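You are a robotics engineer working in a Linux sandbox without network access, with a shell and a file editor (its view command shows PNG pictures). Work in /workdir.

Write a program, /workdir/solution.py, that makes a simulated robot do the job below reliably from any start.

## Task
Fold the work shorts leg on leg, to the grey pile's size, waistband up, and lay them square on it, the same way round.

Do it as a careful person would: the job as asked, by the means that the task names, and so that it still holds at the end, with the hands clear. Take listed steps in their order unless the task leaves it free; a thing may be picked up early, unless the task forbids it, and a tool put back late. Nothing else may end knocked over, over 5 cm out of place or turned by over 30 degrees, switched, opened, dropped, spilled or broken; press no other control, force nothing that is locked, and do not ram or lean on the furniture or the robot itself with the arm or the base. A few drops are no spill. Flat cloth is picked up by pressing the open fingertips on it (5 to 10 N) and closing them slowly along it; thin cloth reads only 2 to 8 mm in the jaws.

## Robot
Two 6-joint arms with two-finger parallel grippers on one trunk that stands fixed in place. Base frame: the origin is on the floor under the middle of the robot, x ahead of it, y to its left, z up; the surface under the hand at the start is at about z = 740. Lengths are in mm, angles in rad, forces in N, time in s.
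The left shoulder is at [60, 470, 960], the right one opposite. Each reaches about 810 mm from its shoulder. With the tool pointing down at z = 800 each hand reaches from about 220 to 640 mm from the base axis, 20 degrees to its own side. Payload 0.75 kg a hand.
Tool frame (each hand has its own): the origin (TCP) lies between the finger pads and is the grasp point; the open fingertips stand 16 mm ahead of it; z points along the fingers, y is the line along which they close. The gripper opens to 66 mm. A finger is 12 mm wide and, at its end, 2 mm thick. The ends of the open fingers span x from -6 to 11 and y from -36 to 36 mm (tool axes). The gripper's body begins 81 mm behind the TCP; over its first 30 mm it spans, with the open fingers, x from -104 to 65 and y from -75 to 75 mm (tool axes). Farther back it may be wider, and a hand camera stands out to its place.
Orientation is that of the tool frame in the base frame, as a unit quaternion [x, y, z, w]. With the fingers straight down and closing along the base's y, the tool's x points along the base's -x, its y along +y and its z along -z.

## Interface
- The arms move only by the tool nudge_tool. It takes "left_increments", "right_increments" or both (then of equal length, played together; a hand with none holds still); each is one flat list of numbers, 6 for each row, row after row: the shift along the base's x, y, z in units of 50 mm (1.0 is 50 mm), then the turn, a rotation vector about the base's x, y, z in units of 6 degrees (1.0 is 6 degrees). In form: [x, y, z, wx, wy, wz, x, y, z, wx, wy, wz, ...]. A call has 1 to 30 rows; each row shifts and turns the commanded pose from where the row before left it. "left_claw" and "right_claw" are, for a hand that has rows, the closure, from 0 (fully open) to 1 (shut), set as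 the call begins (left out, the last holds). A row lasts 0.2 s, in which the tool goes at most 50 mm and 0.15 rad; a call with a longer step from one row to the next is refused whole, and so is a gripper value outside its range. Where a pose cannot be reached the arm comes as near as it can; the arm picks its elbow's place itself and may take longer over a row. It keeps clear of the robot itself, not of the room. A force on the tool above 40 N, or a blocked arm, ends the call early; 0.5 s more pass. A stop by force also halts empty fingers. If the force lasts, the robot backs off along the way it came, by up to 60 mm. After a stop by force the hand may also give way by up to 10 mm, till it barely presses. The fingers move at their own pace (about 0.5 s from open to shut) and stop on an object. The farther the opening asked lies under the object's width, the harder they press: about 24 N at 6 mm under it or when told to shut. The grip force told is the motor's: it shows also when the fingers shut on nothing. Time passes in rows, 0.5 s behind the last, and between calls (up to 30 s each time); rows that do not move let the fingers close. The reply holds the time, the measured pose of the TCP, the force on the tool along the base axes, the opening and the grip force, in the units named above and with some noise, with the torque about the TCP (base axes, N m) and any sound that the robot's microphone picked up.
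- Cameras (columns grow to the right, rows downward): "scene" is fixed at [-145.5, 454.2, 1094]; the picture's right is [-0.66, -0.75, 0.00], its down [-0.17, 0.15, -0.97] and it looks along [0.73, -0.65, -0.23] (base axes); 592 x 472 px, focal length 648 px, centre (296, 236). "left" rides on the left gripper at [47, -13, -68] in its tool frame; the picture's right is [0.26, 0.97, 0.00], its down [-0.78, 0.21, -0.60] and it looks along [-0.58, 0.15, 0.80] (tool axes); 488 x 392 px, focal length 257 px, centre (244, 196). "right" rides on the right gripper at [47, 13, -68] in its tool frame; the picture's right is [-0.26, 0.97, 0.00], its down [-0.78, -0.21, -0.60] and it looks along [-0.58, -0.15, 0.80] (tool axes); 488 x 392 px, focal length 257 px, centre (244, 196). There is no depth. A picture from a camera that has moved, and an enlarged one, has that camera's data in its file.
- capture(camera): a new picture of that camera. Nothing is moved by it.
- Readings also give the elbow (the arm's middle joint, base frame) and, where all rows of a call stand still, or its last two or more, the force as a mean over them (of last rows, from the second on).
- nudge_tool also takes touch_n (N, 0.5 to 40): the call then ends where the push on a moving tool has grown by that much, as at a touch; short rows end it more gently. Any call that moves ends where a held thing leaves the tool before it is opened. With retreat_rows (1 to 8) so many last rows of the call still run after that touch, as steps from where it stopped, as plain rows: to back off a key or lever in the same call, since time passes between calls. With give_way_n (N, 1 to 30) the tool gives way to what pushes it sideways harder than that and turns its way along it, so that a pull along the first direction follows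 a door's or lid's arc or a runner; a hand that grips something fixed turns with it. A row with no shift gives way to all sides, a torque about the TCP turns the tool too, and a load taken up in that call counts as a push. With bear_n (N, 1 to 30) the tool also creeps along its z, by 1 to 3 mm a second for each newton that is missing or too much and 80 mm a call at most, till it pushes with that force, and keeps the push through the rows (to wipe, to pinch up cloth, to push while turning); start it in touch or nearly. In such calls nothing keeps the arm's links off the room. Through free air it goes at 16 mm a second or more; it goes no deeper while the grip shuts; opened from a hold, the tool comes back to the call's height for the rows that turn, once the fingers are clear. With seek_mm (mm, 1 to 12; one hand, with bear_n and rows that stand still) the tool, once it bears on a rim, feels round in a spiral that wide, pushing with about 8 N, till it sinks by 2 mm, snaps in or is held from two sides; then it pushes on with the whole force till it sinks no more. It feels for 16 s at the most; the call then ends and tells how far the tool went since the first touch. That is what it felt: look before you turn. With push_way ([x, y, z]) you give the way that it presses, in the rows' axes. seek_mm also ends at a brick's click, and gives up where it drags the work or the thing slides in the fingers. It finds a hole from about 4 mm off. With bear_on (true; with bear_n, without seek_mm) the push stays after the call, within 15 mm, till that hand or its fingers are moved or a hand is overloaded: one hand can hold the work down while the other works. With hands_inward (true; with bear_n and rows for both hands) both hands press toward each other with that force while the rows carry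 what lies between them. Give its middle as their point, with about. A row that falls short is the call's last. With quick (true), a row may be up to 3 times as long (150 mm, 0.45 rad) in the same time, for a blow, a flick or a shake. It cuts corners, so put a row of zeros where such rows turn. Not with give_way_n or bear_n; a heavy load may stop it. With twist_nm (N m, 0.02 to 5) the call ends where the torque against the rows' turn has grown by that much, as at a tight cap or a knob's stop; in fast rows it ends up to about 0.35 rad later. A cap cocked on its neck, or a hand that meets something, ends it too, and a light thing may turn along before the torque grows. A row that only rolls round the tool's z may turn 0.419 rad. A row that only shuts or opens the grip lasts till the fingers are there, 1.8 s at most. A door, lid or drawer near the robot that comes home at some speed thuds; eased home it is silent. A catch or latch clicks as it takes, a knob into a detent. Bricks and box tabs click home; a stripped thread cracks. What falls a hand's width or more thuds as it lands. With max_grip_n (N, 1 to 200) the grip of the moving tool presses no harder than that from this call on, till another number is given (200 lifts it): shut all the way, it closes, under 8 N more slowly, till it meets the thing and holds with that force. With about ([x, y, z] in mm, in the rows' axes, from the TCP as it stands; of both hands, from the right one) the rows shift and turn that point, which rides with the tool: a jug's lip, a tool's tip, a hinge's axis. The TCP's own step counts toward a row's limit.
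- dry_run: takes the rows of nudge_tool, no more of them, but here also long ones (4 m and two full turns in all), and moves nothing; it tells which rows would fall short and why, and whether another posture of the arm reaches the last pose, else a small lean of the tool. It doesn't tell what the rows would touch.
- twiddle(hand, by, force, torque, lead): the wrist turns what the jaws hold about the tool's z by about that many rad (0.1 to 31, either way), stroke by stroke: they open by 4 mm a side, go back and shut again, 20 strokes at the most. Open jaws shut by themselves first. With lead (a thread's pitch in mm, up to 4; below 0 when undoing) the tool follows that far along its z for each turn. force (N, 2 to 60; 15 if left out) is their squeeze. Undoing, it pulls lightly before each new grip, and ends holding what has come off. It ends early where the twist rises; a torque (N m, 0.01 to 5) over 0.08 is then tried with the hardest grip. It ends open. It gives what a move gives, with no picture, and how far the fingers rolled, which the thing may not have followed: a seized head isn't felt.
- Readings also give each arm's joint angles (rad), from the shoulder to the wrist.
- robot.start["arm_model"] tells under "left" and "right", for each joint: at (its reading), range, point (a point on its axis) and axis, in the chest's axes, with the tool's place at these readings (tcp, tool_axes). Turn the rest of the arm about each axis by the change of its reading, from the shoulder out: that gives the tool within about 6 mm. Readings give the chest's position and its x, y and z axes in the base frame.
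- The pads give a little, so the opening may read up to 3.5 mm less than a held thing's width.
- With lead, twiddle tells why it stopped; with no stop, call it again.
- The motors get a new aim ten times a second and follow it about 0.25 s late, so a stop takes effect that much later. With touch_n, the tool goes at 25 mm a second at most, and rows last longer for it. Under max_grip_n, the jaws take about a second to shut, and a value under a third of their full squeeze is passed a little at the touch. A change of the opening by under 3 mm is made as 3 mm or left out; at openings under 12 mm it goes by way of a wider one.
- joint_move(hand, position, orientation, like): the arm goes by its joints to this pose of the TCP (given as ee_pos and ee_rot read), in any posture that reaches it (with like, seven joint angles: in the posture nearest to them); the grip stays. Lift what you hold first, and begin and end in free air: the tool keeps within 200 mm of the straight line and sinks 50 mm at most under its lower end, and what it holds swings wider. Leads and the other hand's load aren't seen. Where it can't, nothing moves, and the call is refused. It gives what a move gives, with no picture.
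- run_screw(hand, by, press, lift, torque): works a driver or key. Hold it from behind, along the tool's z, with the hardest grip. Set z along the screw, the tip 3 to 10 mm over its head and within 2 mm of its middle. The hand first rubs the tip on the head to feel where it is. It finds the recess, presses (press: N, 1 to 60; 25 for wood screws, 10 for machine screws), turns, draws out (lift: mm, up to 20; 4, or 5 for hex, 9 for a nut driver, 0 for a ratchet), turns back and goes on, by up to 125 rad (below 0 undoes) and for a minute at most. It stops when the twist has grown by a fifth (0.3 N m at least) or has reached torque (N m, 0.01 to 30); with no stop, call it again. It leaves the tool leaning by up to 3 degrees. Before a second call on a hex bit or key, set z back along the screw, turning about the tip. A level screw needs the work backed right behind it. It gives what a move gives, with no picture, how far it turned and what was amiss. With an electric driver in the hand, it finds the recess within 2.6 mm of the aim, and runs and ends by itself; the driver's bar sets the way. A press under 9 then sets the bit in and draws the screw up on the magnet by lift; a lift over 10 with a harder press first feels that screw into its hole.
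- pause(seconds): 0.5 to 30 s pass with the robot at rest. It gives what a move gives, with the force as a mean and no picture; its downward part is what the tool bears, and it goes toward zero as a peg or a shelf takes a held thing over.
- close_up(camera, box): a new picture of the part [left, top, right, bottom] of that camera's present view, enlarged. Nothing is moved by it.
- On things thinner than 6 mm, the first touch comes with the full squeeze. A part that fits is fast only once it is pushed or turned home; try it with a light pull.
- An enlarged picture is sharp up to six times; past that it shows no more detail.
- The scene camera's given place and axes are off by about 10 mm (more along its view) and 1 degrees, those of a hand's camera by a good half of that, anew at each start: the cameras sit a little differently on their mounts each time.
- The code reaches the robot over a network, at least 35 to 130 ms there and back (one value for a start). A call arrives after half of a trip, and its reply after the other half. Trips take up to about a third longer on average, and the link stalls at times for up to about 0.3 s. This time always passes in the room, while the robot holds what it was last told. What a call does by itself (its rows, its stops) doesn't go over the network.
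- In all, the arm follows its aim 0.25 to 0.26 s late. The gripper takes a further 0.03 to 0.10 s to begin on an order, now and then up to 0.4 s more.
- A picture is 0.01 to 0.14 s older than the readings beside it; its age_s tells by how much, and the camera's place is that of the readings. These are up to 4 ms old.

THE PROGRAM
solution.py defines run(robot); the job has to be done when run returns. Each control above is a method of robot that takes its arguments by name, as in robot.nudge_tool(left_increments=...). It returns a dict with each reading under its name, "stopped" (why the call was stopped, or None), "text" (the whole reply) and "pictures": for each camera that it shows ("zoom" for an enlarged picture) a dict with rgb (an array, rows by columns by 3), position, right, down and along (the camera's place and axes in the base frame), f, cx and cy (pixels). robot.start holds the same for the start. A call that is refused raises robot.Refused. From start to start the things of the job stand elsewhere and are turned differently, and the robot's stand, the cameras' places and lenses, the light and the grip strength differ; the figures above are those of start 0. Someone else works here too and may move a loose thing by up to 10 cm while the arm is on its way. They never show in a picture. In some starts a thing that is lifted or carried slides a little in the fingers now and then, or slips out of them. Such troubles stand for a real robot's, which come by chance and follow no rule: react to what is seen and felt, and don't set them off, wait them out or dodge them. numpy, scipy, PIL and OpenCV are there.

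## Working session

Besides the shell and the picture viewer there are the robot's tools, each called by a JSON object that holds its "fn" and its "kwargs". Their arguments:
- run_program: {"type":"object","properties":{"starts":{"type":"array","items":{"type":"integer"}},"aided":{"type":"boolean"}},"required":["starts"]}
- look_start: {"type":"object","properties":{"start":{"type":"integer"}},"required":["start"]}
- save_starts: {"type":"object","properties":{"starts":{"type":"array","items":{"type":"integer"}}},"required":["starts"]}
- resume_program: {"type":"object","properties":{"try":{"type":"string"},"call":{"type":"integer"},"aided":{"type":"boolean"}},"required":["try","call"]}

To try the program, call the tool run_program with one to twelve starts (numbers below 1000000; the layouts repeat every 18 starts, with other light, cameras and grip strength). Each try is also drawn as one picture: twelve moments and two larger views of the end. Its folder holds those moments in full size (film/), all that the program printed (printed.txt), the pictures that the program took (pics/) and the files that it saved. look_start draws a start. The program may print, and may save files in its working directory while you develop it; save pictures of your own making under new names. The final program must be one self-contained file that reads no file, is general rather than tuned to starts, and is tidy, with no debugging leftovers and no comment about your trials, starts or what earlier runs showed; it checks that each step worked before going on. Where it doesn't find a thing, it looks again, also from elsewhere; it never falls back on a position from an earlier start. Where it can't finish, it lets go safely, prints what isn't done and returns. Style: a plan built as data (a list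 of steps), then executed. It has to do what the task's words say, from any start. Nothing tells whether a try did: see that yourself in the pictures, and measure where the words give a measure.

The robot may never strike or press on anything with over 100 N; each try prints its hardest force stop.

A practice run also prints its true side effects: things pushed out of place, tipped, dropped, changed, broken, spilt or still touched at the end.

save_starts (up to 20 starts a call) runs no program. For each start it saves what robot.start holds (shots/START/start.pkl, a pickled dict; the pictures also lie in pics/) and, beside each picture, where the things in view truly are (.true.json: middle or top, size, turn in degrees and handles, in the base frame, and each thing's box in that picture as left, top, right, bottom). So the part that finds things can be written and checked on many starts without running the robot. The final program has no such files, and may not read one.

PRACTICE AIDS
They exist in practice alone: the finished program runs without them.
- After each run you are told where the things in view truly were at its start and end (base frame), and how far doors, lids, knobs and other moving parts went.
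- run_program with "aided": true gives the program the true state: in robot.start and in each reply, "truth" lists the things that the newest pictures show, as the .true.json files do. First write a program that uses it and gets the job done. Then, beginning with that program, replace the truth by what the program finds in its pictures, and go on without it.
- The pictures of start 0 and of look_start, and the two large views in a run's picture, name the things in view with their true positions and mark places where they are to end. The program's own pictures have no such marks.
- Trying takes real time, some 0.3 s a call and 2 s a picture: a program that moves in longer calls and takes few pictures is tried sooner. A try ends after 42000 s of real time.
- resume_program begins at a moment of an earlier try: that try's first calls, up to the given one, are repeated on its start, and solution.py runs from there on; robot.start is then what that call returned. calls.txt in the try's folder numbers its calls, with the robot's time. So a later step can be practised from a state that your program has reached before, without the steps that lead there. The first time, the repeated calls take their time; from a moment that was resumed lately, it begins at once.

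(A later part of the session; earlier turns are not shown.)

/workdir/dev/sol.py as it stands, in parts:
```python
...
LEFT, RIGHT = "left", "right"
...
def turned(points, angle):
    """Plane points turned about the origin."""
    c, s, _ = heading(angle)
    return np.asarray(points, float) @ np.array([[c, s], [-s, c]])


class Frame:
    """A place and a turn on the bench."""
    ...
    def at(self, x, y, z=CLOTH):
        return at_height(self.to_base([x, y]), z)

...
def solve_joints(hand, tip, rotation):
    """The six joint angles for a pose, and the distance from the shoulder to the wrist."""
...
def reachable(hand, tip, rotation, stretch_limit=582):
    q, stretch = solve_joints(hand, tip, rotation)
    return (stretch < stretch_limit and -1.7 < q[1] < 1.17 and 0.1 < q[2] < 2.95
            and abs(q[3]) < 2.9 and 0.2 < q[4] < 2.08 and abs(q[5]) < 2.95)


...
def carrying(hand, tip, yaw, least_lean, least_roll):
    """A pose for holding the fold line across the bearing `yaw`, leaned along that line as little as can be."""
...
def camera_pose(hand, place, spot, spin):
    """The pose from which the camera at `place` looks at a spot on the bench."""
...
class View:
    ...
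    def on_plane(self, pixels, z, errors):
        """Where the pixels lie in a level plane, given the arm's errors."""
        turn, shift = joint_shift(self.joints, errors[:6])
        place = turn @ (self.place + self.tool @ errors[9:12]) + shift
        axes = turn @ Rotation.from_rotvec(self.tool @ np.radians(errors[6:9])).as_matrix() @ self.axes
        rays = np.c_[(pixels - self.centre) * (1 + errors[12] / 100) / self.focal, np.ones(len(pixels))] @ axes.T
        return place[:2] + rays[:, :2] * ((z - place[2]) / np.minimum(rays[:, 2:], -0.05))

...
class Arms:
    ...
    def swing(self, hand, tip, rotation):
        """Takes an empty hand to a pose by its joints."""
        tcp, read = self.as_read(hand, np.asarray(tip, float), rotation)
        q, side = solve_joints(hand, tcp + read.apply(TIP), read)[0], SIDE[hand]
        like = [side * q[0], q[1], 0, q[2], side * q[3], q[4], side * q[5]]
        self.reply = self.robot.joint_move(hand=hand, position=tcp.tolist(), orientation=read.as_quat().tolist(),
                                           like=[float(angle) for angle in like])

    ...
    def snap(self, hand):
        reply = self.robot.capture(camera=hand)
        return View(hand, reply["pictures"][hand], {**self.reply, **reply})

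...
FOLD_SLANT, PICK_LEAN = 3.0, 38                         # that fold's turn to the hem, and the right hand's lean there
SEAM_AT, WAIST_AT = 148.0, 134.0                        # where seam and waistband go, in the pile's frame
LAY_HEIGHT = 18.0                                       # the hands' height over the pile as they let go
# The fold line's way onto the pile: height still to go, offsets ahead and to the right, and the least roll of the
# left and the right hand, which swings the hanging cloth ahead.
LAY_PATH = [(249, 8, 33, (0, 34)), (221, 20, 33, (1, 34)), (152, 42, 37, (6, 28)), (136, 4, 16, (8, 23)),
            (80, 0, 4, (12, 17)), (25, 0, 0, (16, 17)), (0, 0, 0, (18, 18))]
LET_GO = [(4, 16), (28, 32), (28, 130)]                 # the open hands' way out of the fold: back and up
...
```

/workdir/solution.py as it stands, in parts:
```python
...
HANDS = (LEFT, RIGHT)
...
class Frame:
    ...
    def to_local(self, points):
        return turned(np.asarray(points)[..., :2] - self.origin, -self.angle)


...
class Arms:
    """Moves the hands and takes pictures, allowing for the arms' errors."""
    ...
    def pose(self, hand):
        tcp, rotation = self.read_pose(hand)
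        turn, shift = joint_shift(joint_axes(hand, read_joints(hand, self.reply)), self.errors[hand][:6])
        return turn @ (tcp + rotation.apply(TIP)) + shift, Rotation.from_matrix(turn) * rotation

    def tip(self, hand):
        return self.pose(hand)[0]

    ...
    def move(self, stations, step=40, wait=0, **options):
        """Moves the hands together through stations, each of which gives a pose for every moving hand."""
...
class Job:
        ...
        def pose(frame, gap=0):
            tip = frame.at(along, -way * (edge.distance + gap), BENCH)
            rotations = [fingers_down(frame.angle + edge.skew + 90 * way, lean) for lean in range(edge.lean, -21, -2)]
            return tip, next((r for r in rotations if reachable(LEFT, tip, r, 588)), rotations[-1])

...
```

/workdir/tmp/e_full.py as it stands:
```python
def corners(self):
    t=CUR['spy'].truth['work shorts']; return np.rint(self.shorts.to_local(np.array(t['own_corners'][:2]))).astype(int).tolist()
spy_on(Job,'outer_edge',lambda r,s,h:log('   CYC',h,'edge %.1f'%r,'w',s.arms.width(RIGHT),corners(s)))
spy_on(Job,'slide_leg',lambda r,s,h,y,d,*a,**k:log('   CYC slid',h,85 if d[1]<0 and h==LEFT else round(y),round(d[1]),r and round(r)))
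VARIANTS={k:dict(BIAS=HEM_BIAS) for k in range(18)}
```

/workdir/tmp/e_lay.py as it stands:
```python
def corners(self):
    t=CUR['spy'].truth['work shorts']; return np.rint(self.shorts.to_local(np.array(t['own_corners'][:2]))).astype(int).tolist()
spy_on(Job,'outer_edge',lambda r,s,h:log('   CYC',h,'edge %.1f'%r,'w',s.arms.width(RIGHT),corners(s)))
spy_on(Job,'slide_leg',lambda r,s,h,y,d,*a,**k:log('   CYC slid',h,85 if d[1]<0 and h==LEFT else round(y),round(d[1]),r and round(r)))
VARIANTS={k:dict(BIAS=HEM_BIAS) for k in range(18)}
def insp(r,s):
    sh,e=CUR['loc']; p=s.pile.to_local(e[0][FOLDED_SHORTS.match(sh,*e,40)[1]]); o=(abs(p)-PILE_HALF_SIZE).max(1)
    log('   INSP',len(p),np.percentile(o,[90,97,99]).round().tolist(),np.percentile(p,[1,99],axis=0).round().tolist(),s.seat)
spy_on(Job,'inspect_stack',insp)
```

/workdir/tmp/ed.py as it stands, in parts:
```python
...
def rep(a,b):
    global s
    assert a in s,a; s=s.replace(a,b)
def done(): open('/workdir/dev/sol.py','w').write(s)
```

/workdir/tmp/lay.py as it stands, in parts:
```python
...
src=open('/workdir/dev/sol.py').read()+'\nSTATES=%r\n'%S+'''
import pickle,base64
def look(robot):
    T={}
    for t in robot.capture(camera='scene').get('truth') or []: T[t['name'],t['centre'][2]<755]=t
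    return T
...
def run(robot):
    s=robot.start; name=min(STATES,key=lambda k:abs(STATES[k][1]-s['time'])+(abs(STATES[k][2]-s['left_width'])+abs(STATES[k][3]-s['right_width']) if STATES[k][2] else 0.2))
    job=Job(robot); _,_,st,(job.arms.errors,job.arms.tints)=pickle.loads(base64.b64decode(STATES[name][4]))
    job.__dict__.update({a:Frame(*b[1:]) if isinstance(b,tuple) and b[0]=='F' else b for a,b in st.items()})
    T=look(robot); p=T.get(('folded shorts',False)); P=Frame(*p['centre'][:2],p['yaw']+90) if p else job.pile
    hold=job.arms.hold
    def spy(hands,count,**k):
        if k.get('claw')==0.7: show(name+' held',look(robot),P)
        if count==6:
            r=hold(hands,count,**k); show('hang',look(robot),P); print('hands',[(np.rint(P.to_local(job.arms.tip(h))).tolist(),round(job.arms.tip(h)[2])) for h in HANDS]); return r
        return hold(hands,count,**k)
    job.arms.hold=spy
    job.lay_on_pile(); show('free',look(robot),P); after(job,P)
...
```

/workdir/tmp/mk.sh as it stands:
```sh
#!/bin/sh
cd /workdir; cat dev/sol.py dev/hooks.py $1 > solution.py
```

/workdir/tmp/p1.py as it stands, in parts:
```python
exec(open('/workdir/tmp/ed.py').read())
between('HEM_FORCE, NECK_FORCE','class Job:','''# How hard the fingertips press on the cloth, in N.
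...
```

{"fn": "resume_program", "kwargs": {"try": "073_start328", "call": 151, "aided": true}}

```text
start 328: the program ran to its end; ended at 267 s after 17 calls; force stops 0; side effects: shorts pile was pushed out of place; picture: runs/076_start328/film.png
truly, at the start (base frame, mm): work shorts middle [473.0, 50.0, 743.0], its own corners (two of the hem, then the upper outer ends) [[235.0, -267.0, 746.0], [235.0, 367.0, 746.0], [715.0, 248.0, 747.0], [714.0, -145.0, 750.0]], the middle of its top edge [715.0, 50.0, 743.0], 100% lying open; scrap tray middle [330.0, -370.0, 756.0], turned -90.0 degrees; folded shorts middle [501.0, 531.0, 764.0], turned -90.0 degrees; folded shorts middle [495.0, 536.0, 748.0], turned -92.0 degrees; worn gear middle [355.0, -510.0, 782.0], turned -90.0 degrees
truly, at the end (base frame, mm): work shorts middle [408.0, 215.0, 783.0], its own corners (two of the hem, then the upper outer ends) [[392.0, 28.0, 774.0], [452.0, 42.0, 780.0], [535.0, 122.0, 771.0], [540.0, 127.0, 804.0]], the middle of its top edge [589.0, 310.0, 778.0], 31% lying open; folded shorts middle [412.0, 188.0, 764.0], turned -106.0 degrees; folded shorts middle [410.0, 196.0, 748.0], turned -107.0 degrees; worn gear middle [355.0, -510.0, 782.0], turned -90.0 degrees; scrap tray middle [330.0, -370.0, 756.0], turned -90.0 degrees; ratchet cover middle [355.0, -523.0, 780.0], turned -90.0 degrees; worn pawl middle [355.0, -542.0, 778.0], turned -90.0 degrees; new gear middle [550.0, -480.0, 765.0], turned -70.0 degrees; new pawl middle [519.0, -569.0, 761.0], turned -55.0 degrees
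hang x [103, 205] y [-167, 126] waist [[156, -58], [205, -61]] neck [197, 126] hem [[103, -167], [139, -152]] top 1066.0
hands [([160.0, 78.0], 1039), ([159.0, -106.0], 1039)]
073_start328 held x [-128, 139] y [-159, 165] waist [[137, -31], [139, -17]] neck [137, 165] hem [[25, -159], [80, -129]] top 822.0
free x [-141, 140] y [-159, 166] waist [[136, -30], [140, -23]] neck [137, 166] hem [[25, -159], [79, -129]] top 810.0
```

{"fn": "resume_program", "kwargs": {"try": "073_start269", "call": 175, "aided": true}}

```text
start 269: the program ran to its end; ended at 315 s after 18 calls; force stops 0; side effects: shorts pile was pushed out of place; picture: runs/077_start269/film.png
truly, at the start (base frame, mm): work shorts middle [473.0, 50.0, 743.0], its own corners (two of the hem, then the upper outer ends) [[235.0, -267.0, 746.0], [235.0, 367.0, 746.0], [715.0, 248.0, 747.0], [714.0, -145.0, 750.0]], the middle of its top edge [715.0, 50.0, 743.0], 100% lying open; scrap tray middle [330.0, -370.0, 756.0], turned -90.0 degrees; folded shorts middle [422.0, 536.0, 764.0], turned -89.0 degrees; folded shorts middle [416.0, 541.0, 748.0], turned -91.0 degrees
truly, at the end (base frame, mm): work shorts middle [382.0, 174.0, 784.0], its own corners (two of the hem, then the upper outer ends) [[393.0, 3.0, 774.0], [457.0, 23.0, 783.0], [538.0, 112.0, 770.0], [544.0, 114.0, 803.0]], the middle of its top edge [549.0, 299.0, 772.0], 31% lying open; folded shorts middle [401.0, 153.0, 764.0], turned -92.0 degrees; folded shorts middle [398.0, 160.0, 748.0], turned -93.0 degrees; worn gear middle [355.0, -510.0, 782.0], turned -90.0 degrees; ratchet cover middle [355.0, -523.0, 780.0], turned -90.0 degrees; scrap tray middle [330.0, -370.0, 756.0], turned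 -90.0 degrees; worn pawl middle [355.0, -542.0, 778.0], turned -90.0 degrees; new gear middle [550.0, -480.0, 765.0], turned -70.0 degrees; new pawl middle [519.0, -569.0, 761.0], turned -55.0 degrees
hang x [98, 204] y [-171, 116] waist [[142, -70], [204, -73]] neck [182, 116] hem [[98, -171], [117, -153]] top 1073.0
hands [([157.0, 72.0], 1041), ([154.0, -109.0], 1040)]
073_start269 held x [-119, 146] y [-150, 150] waist [[136, -36], [146, -33]] neck [145, 148] hem [[-4, -150], [59, -127]] top 830.0
free x [-145, 143] y [-150, 151] waist [[137, -36], [143, -34]] neck [142, 151] hem [[-4, -150], [60, -128]] top 825.0
```

```bash
cd /workdir && cat > tmp/trace.txt <<'E'
def follow(self,stations,step):
    P=CURP[0]
    last={h:self.pose(h) for h in HANDS}
    for i,st in enumerate(stations):
        subs=[{h:((last[h][0]+st[h][0])/2,st[h][1]) for h in HANDS},st] if i in(1,3) else [st]
        for s in subs:
            self.move([s],step); t=look(self.robot)['work shorts',False]
            f=lambda p:[int(x) for x in (*P.to_local(p),p[2]-772)]
            print('hands',*[f(self.tip(h)) for h in HANDS],'hem',*map(f,t['own_corners'][:2]),'waist',*map(f,t['own_corners'][2:]),f(t['neck']))
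        last=st
Arms.follow=follow
E
sed -i 's/    hold=job.arms.hold$/    hold=job.arms.hold; CURP.append(P)/; s/^import pickle,base64$/import pickle,base64\nCURP=[]/' tmp/lay.py; python3 tmp/lay.py "$(cat tmp/trace.txt)"; python3 -m py_compile solution.py && echo ok
```

```text
ok
```

{"fn": "resume_program", "kwargs": {"try": "073_start269", "call": 175, "aided": true}}

```text
start 269: the program ran to its end; ended at 325 s after 32 calls; force stops 0; side effects: shorts pile was pushed out of place; picture: runs/078_start269/film.png
truly, at the start (base frame, mm): work shorts middle [473.0, 50.0, 743.0], its own corners (two of the hem, then the upper outer ends) [[235.0, -267.0, 746.0], [235.0, 367.0, 746.0], [715.0, 248.0, 747.0], [714.0, -145.0, 750.0]], the middle of its top edge [715.0, 50.0, 743.0], 100% lying open; scrap tray middle [330.0, -370.0, 756.0], turned -90.0 degrees; folded shorts middle [422.0, 536.0, 764.0], turned -89.0 degrees; folded shorts middle [416.0, 541.0, 748.0], turned -91.0 degrees
truly, at the end (base frame, mm): work shorts middle [376.0, 174.0, 785.0], its own corners (two of the hem, then the upper outer ends) [[366.0, 3.0, 773.0], [457.0, 25.0, 784.0], [535.0, 105.0, 771.0], [539.0, 111.0, 800.0]], the middle of its top edge [545.0, 301.0, 784.0], 31% lying open; folded shorts middle [401.0, 153.0, 764.0], turned -92.0 degrees; folded shorts middle [398.0, 160.0, 748.0], turned -93.0 degrees; worn gear middle [355.0, -510.0, 782.0], turned -90.0 degrees; ratchet cover middle [355.0, -523.0, 780.0], turned -90.0 degrees; scrap tray middle [330.0, -370.0, 756.0], turned -90.0 degrees; worn pawl middle [355.0, -542.0, 778.0], turned -90.0 degrees; new gear middle [550.0, -480.0, 765.0], turned -70.0 degrees;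 new pawl middle [519.0, -569.0, 761.0], turned -55.0 degrees
hang x [98, 206] y [-172, 115] waist [[144, -71], [206, -74]] neck [182, 115] hem [[98, -172], [118, -153]] top 1070.0
hands [([157.0, 72.0], 1038), ([155.0, -109.0], 1039)]
hands [142, 75, 254] [140, -106, 245] hem [76, -162, 93] [97, -143, 59] waist [123, -60, 2] [193, -63, 5] [165, 124, 7]
hands [118, 79, 193] [109, -103, 199] hem [37, -170, 65] [63, -150, 19] waist [123, -61, -31] [173, -69, -30] [161, 122, -31]
hands [95, 72, 169] [95, -108, 156] hem [33, -167, 18] [66, -139, -7] waist [125, -61, -31] [171, -69, -29] [172, 123, -31]
hands [44, 96, 158] [40, -87, 155] hem [-23, -152, 19] [67, -137, 2] waist [126, -60, -31] [170, -70, -24] [180, 123, -31]
hands [13, 103, 130] [10, -81, 129] hem [-31, -152, 1] [65, -131, 8] waist [127, -60, -31] [170, -70, -22] [183, 122, -31]
hands [-15, 112, 100] [-20, -72, 98] hem [-30, -151, 1] [60, -127, 12] waist [129, -60, -31] [170, -66, -19] [184, 122, -31]
hands [-68, 117, 48] [-70, -67, 57] hem [-30, -151, 1] [59, -126, 12] waist [143, -50, -15] [167, -42, 11] [169, 144, -5]
073_start269 held x [-141, 148] y [-150, 154] waist [[139, -42], [148, -34]] neck [147, 154] hem [[-31, -150], [59, -126]] top 828.0
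free x [-155, 138] y [-151, 153] waist [[135, -43], [138, -37]] neck [138, 153] hem [[-31, -151], [59, -126]] top 827.0
```

```bash
cd /workdir && sed -i 's/if i in(1,3) else/if i in() else/' tmp/trace.txt; cat > tmp/A.txt <<'E'
LAY_PATH = [(249, 8, 33, (0, 34)), (221, 25, 33, (1, 34)), (152, 72, 37, (6, 30)), (120, 70, 32, (8, 26)), (105, 10, 12, (9, 21)),
            (80, 0, 4, (12, 17)), (25, 0, 0, (16, 17)), (0, 0, 0, (18, 18))]
E
python3 tmp/lay.py "$(cat tmp/trace.txt tmp/A.txt)"; python3 -m py_compile solution.py && echo ok
```

```text
ok
```

{"fn": "resume_program", "kwargs": {"try": "073_start269", "call": 175, "aided": true}}

```text
start 269: the program ran to its end; ended at 323 s after 29 calls; force stops 0; side effects: shorts pile was pushed out of place; picture: runs/079_start269/film.png
truly, at the start (base frame, mm): work shorts middle [473.0, 50.0, 743.0], its own corners (two of the hem, then the upper outer ends) [[235.0, -267.0, 746.0], [235.0, 367.0, 746.0], [715.0, 248.0, 747.0], [714.0, -145.0, 750.0]], the middle of its top edge [715.0, 50.0, 743.0], 100% lying open; scrap tray middle [330.0, -370.0, 756.0], turned -90.0 degrees; folded shorts middle [422.0, 536.0, 764.0], turned -89.0 degrees; folded shorts middle [416.0, 541.0, 748.0], turned -91.0 degrees
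truly, at the end (base frame, mm): work shorts middle [381.0, 172.0, 784.0], its own corners (two of the hem, then the upper outer ends) [[408.0, -4.0, 775.0], [457.0, 19.0, 785.0], [534.0, 106.0, 772.0], [539.0, 114.0, 802.0]], the middle of its top edge [542.0, 303.0, 782.0], 31% lying open; folded shorts middle [401.0, 153.0, 764.0], turned -92.0 degrees; folded shorts middle [398.0, 160.0, 748.0], turned -93.0 degrees; worn gear middle [355.0, -510.0, 782.0], turned -90.0 degrees; ratchet cover middle [355.0, -523.0, 780.0], turned -90.0 degrees; scrap tray middle [330.0, -370.0, 756.0], turned -90.0 degrees; worn pawl middle [355.0, -542.0, 778.0], turned -90.0 degrees; new gear middle [550.0, -480.0, 765.0], turned -70.0 degrees; new pawl middle [519.0, -569.0, 761.0], turned -55.0 degrees
hang x [98, 204] y [-171, 116] waist [[142, -70], [204, -73]] neck [182, 116] hem [[98, -171], [117, -153]] top 1073.0
hands [([157.0, 72.0], 1041), ([154.0, -109.0], 1040)]
hands [143, 74, 252] [146, -106, 246] hem [85, -167, 94] [104, -147, 60] waist [123, -65, 2] [190, -66, 4] [160, 122, 5]
hands [126, 72, 165] [118, -109, 165] hem [46, -173, 27] [69, -154, -12] waist [127, -70, -31] [185, -78, -26] [176, 113, -31]
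hands [90, 78, 134] [88, -103, 127] hem [24, -173, -4] [78, -149, -22] waist [127, -69, -31] [185, -79, -25] [176, 113, -30]
hands [20, 102, 128] [12, -83, 122] hem [19, -161, 0] [72, -143, 8] waist [129, -68, -31] [177, -76, -21] [195, 113, -31]
hands [-14, 110, 101] [-18, -75, 100] hem [19, -160, 0] [69, -142, 10] waist [134, -64, -31] [174, -67, -21] [189, 121, -31]
hands [-67, 117, 48] [-71, -69, 56] hem [16, -157, 2] [65, -135, 13] waist [143, -52, -16] [169, -44, 7] [168, 143, -6]
073_start269 held x [-116, 149] y [-157, 156] waist [[138, -41], [149, -32]] neck [146, 156] hem [[10, -157], [60, -131]] top 828.0
free x [-143, 138] y [-157, 155] waist [[134, -42], [138, -34]] neck [135, 155] hem [[11, -157], [60, -132]] top 819.0
```

```bash
cd /workdir && cat > tmp/B.txt <<'E'
LAY_PATH = [(249, 8, 33, (0, 34)), (221, 28, 33, (1, 34)), (160, 88, 37, (6, 32)), (120, 108, 37, (8, 30)), (108, 60, 24, (9, 26)), (100, 10, 10, (10, 20)),
            (80, 0, 4, (12, 17)), (25, 0, 0, (16, 17)), (0, 0, 0, (18, 18))]
E
cat > tmp/after.txt <<'E'
def after(job,P):
    A=job.arms; A.swing(LEFT,*camera_pose(LEFT,P.at(-40,60,1080),P.at(0,0),P.angle-90)); v=A.snap(LEFT)
    U,V=np.meshgrid(np.arange(0,489,8.),np.arange(0,393,8.)); px=np.c_[U.ravel(),V.ravel()]; L=P.to_local(v.on_plane(px,788,A.errors[LEFT])); ok=abs(L).max(1)<900
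    H=cv2.findHomography(px[ok]-.5,np.c_[200-L[ok,1],185-L[ok,0]])[0]; im=cv2.warpPerspective(v.rgb,H,(400,370),flags=cv2.INTER_CUBIC)
    im=np.clip(im*(150/np.percentile(im,80)),0,255).astype('u1'); cv2.rectangle(im,(42,46),(358,324),(255,255,0)); cv2.imwrite('top.png',im[...,::-1])
E
python3 tmp/lay.py "$(cat tmp/trace.txt tmp/B.txt tmp/after.txt)"; python3 -m py_compile solution.py && echo ok; python3 - <<'E'
import sys; sys.path.insert(0,'/workdir/dev')
from sol import *
for P in (Frame(405,153,-3),Frame(420,190,-16),Frame(389,134,8)):
  for sp in (-90,0,90,180):
    print(sp,reachable(LEFT,*camera_pose(LEFT,P.at(-40,60,1080),P.at(0,0),P.angle+sp)),end='; ')
  print()
E
```

```text
ok
-90 True; 0 True; 90 True; 180 True; 
-90 True; 0 True; 90 True; 180 True; 
-90 True; 0 True; 90 True; 180 True; 
```

{"fn": "resume_program", "kwargs": {"try": "073_start269", "call": 175, "aided": true}}

```text
start 269: the program ran to its end; ended at 327 s after 34 calls; force stops 0; side effects: shorts pile was pushed out of place; picture: runs/080_start269/film.png
truly, at the start (base frame, mm): work shorts middle [473.0, 50.0, 743.0], its own corners (two of the hem, then the upper outer ends) [[235.0, -267.0, 746.0], [235.0, 367.0, 746.0], [715.0, 248.0, 747.0], [714.0, -145.0, 750.0]], the middle of its top edge [715.0, 50.0, 743.0], 100% lying open; scrap tray middle [330.0, -370.0, 756.0], turned -90.0 degrees; folded shorts middle [422.0, 536.0, 764.0], turned -89.0 degrees; folded shorts middle [416.0, 541.0, 748.0], turned -91.0 degrees
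truly, at the end (base frame, mm): work shorts middle [381.0, 173.0, 783.0], its own corners (two of the hem, then the upper outer ends) [[408.0, -5.0, 773.0], [461.0, 23.0, 787.0], [532.0, 104.0, 772.0], [538.0, 112.0, 802.0]], the middle of its top edge [544.0, 301.0, 782.0], 31% lying open; folded shorts middle [401.0, 153.0, 764.0], turned -92.0 degrees; folded shorts middle [398.0, 160.0, 748.0], turned -93.0 degrees; worn gear middle [355.0, -510.0, 782.0], turned -90.0 degrees; ratchet cover middle [355.0, -523.0, 780.0], turned -90.0 degrees; scrap tray middle [330.0, -370.0, 756.0], turned -90.0 degrees; worn pawl middle [355.0, -542.0, 778.0], turned -90.0 degrees; new gear middle [550.0, -480.0, 765.0], turned -70.0 degrees; new pawl middle [519.0, -569.0, 761.0], turned -55.0 degrees
hang x [97, 204] y [-171, 116] waist [[142, -69], [204, -73]] neck [183, 116] hem [[97, -171], [117, -152]] top 1073.0
hands [([158.0, 73.0], 1041), ([153.0, -109.0], 1040)]
hands [148, 72, 253] [151, -108, 245] hem [89, -165, 92] [109, -146, 57] waist [134, -62, 0] [196, -64, 2] [172, 124, 7]
hands [147, 70, 183] [142, -109, 174] hem [70, -167, 30] [88, -148, -7] waist [132, -62, -31] [190, -67, -26] [168, 123, -31]
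hands [129, 76, 123] [121, -106, 137] hem [46, -177, 3] [88, -139, -31] waist [132, -62, -31] [193, -67, -25] [174, 123, -30]
hands [71, 85, 127] [68, -97, 114] hem [57, -172, -5] [89, -136, -31] waist [132, -62, -31] [192, -67, -25] [174, 123, -30]
hands [14, 104, 124] [10, -81, 120] hem [29, -167, 1] [89, -139, -2] waist [134, -61, -31] [184, -65, -22] [187, 125, -31]
hands [-14, 111, 100] [-19, -74, 99] hem [27, -164, 0] [84, -139, 7] waist [135, -61, -31] [180, -62, -20] [187, 126, -31]
hands [-67, 116, 49] [-73, -70, 53] hem [20, -159, 2] [72, -130, 13] waist [143, -52, -14] [168, -43, 11] [169, 143, -5]
073_start269 held x [-117, 149] y [-158, 153] waist [[138, -43], [149, -34]] neck [147, 153] hem [[11, -158], [64, -127]] top 828.0
free x [-144, 137] y [-158, 153] waist [[132, -44], [137, -36]] neck [137, 153] hem [[12, -158], [64, -128]] top 815.0
```

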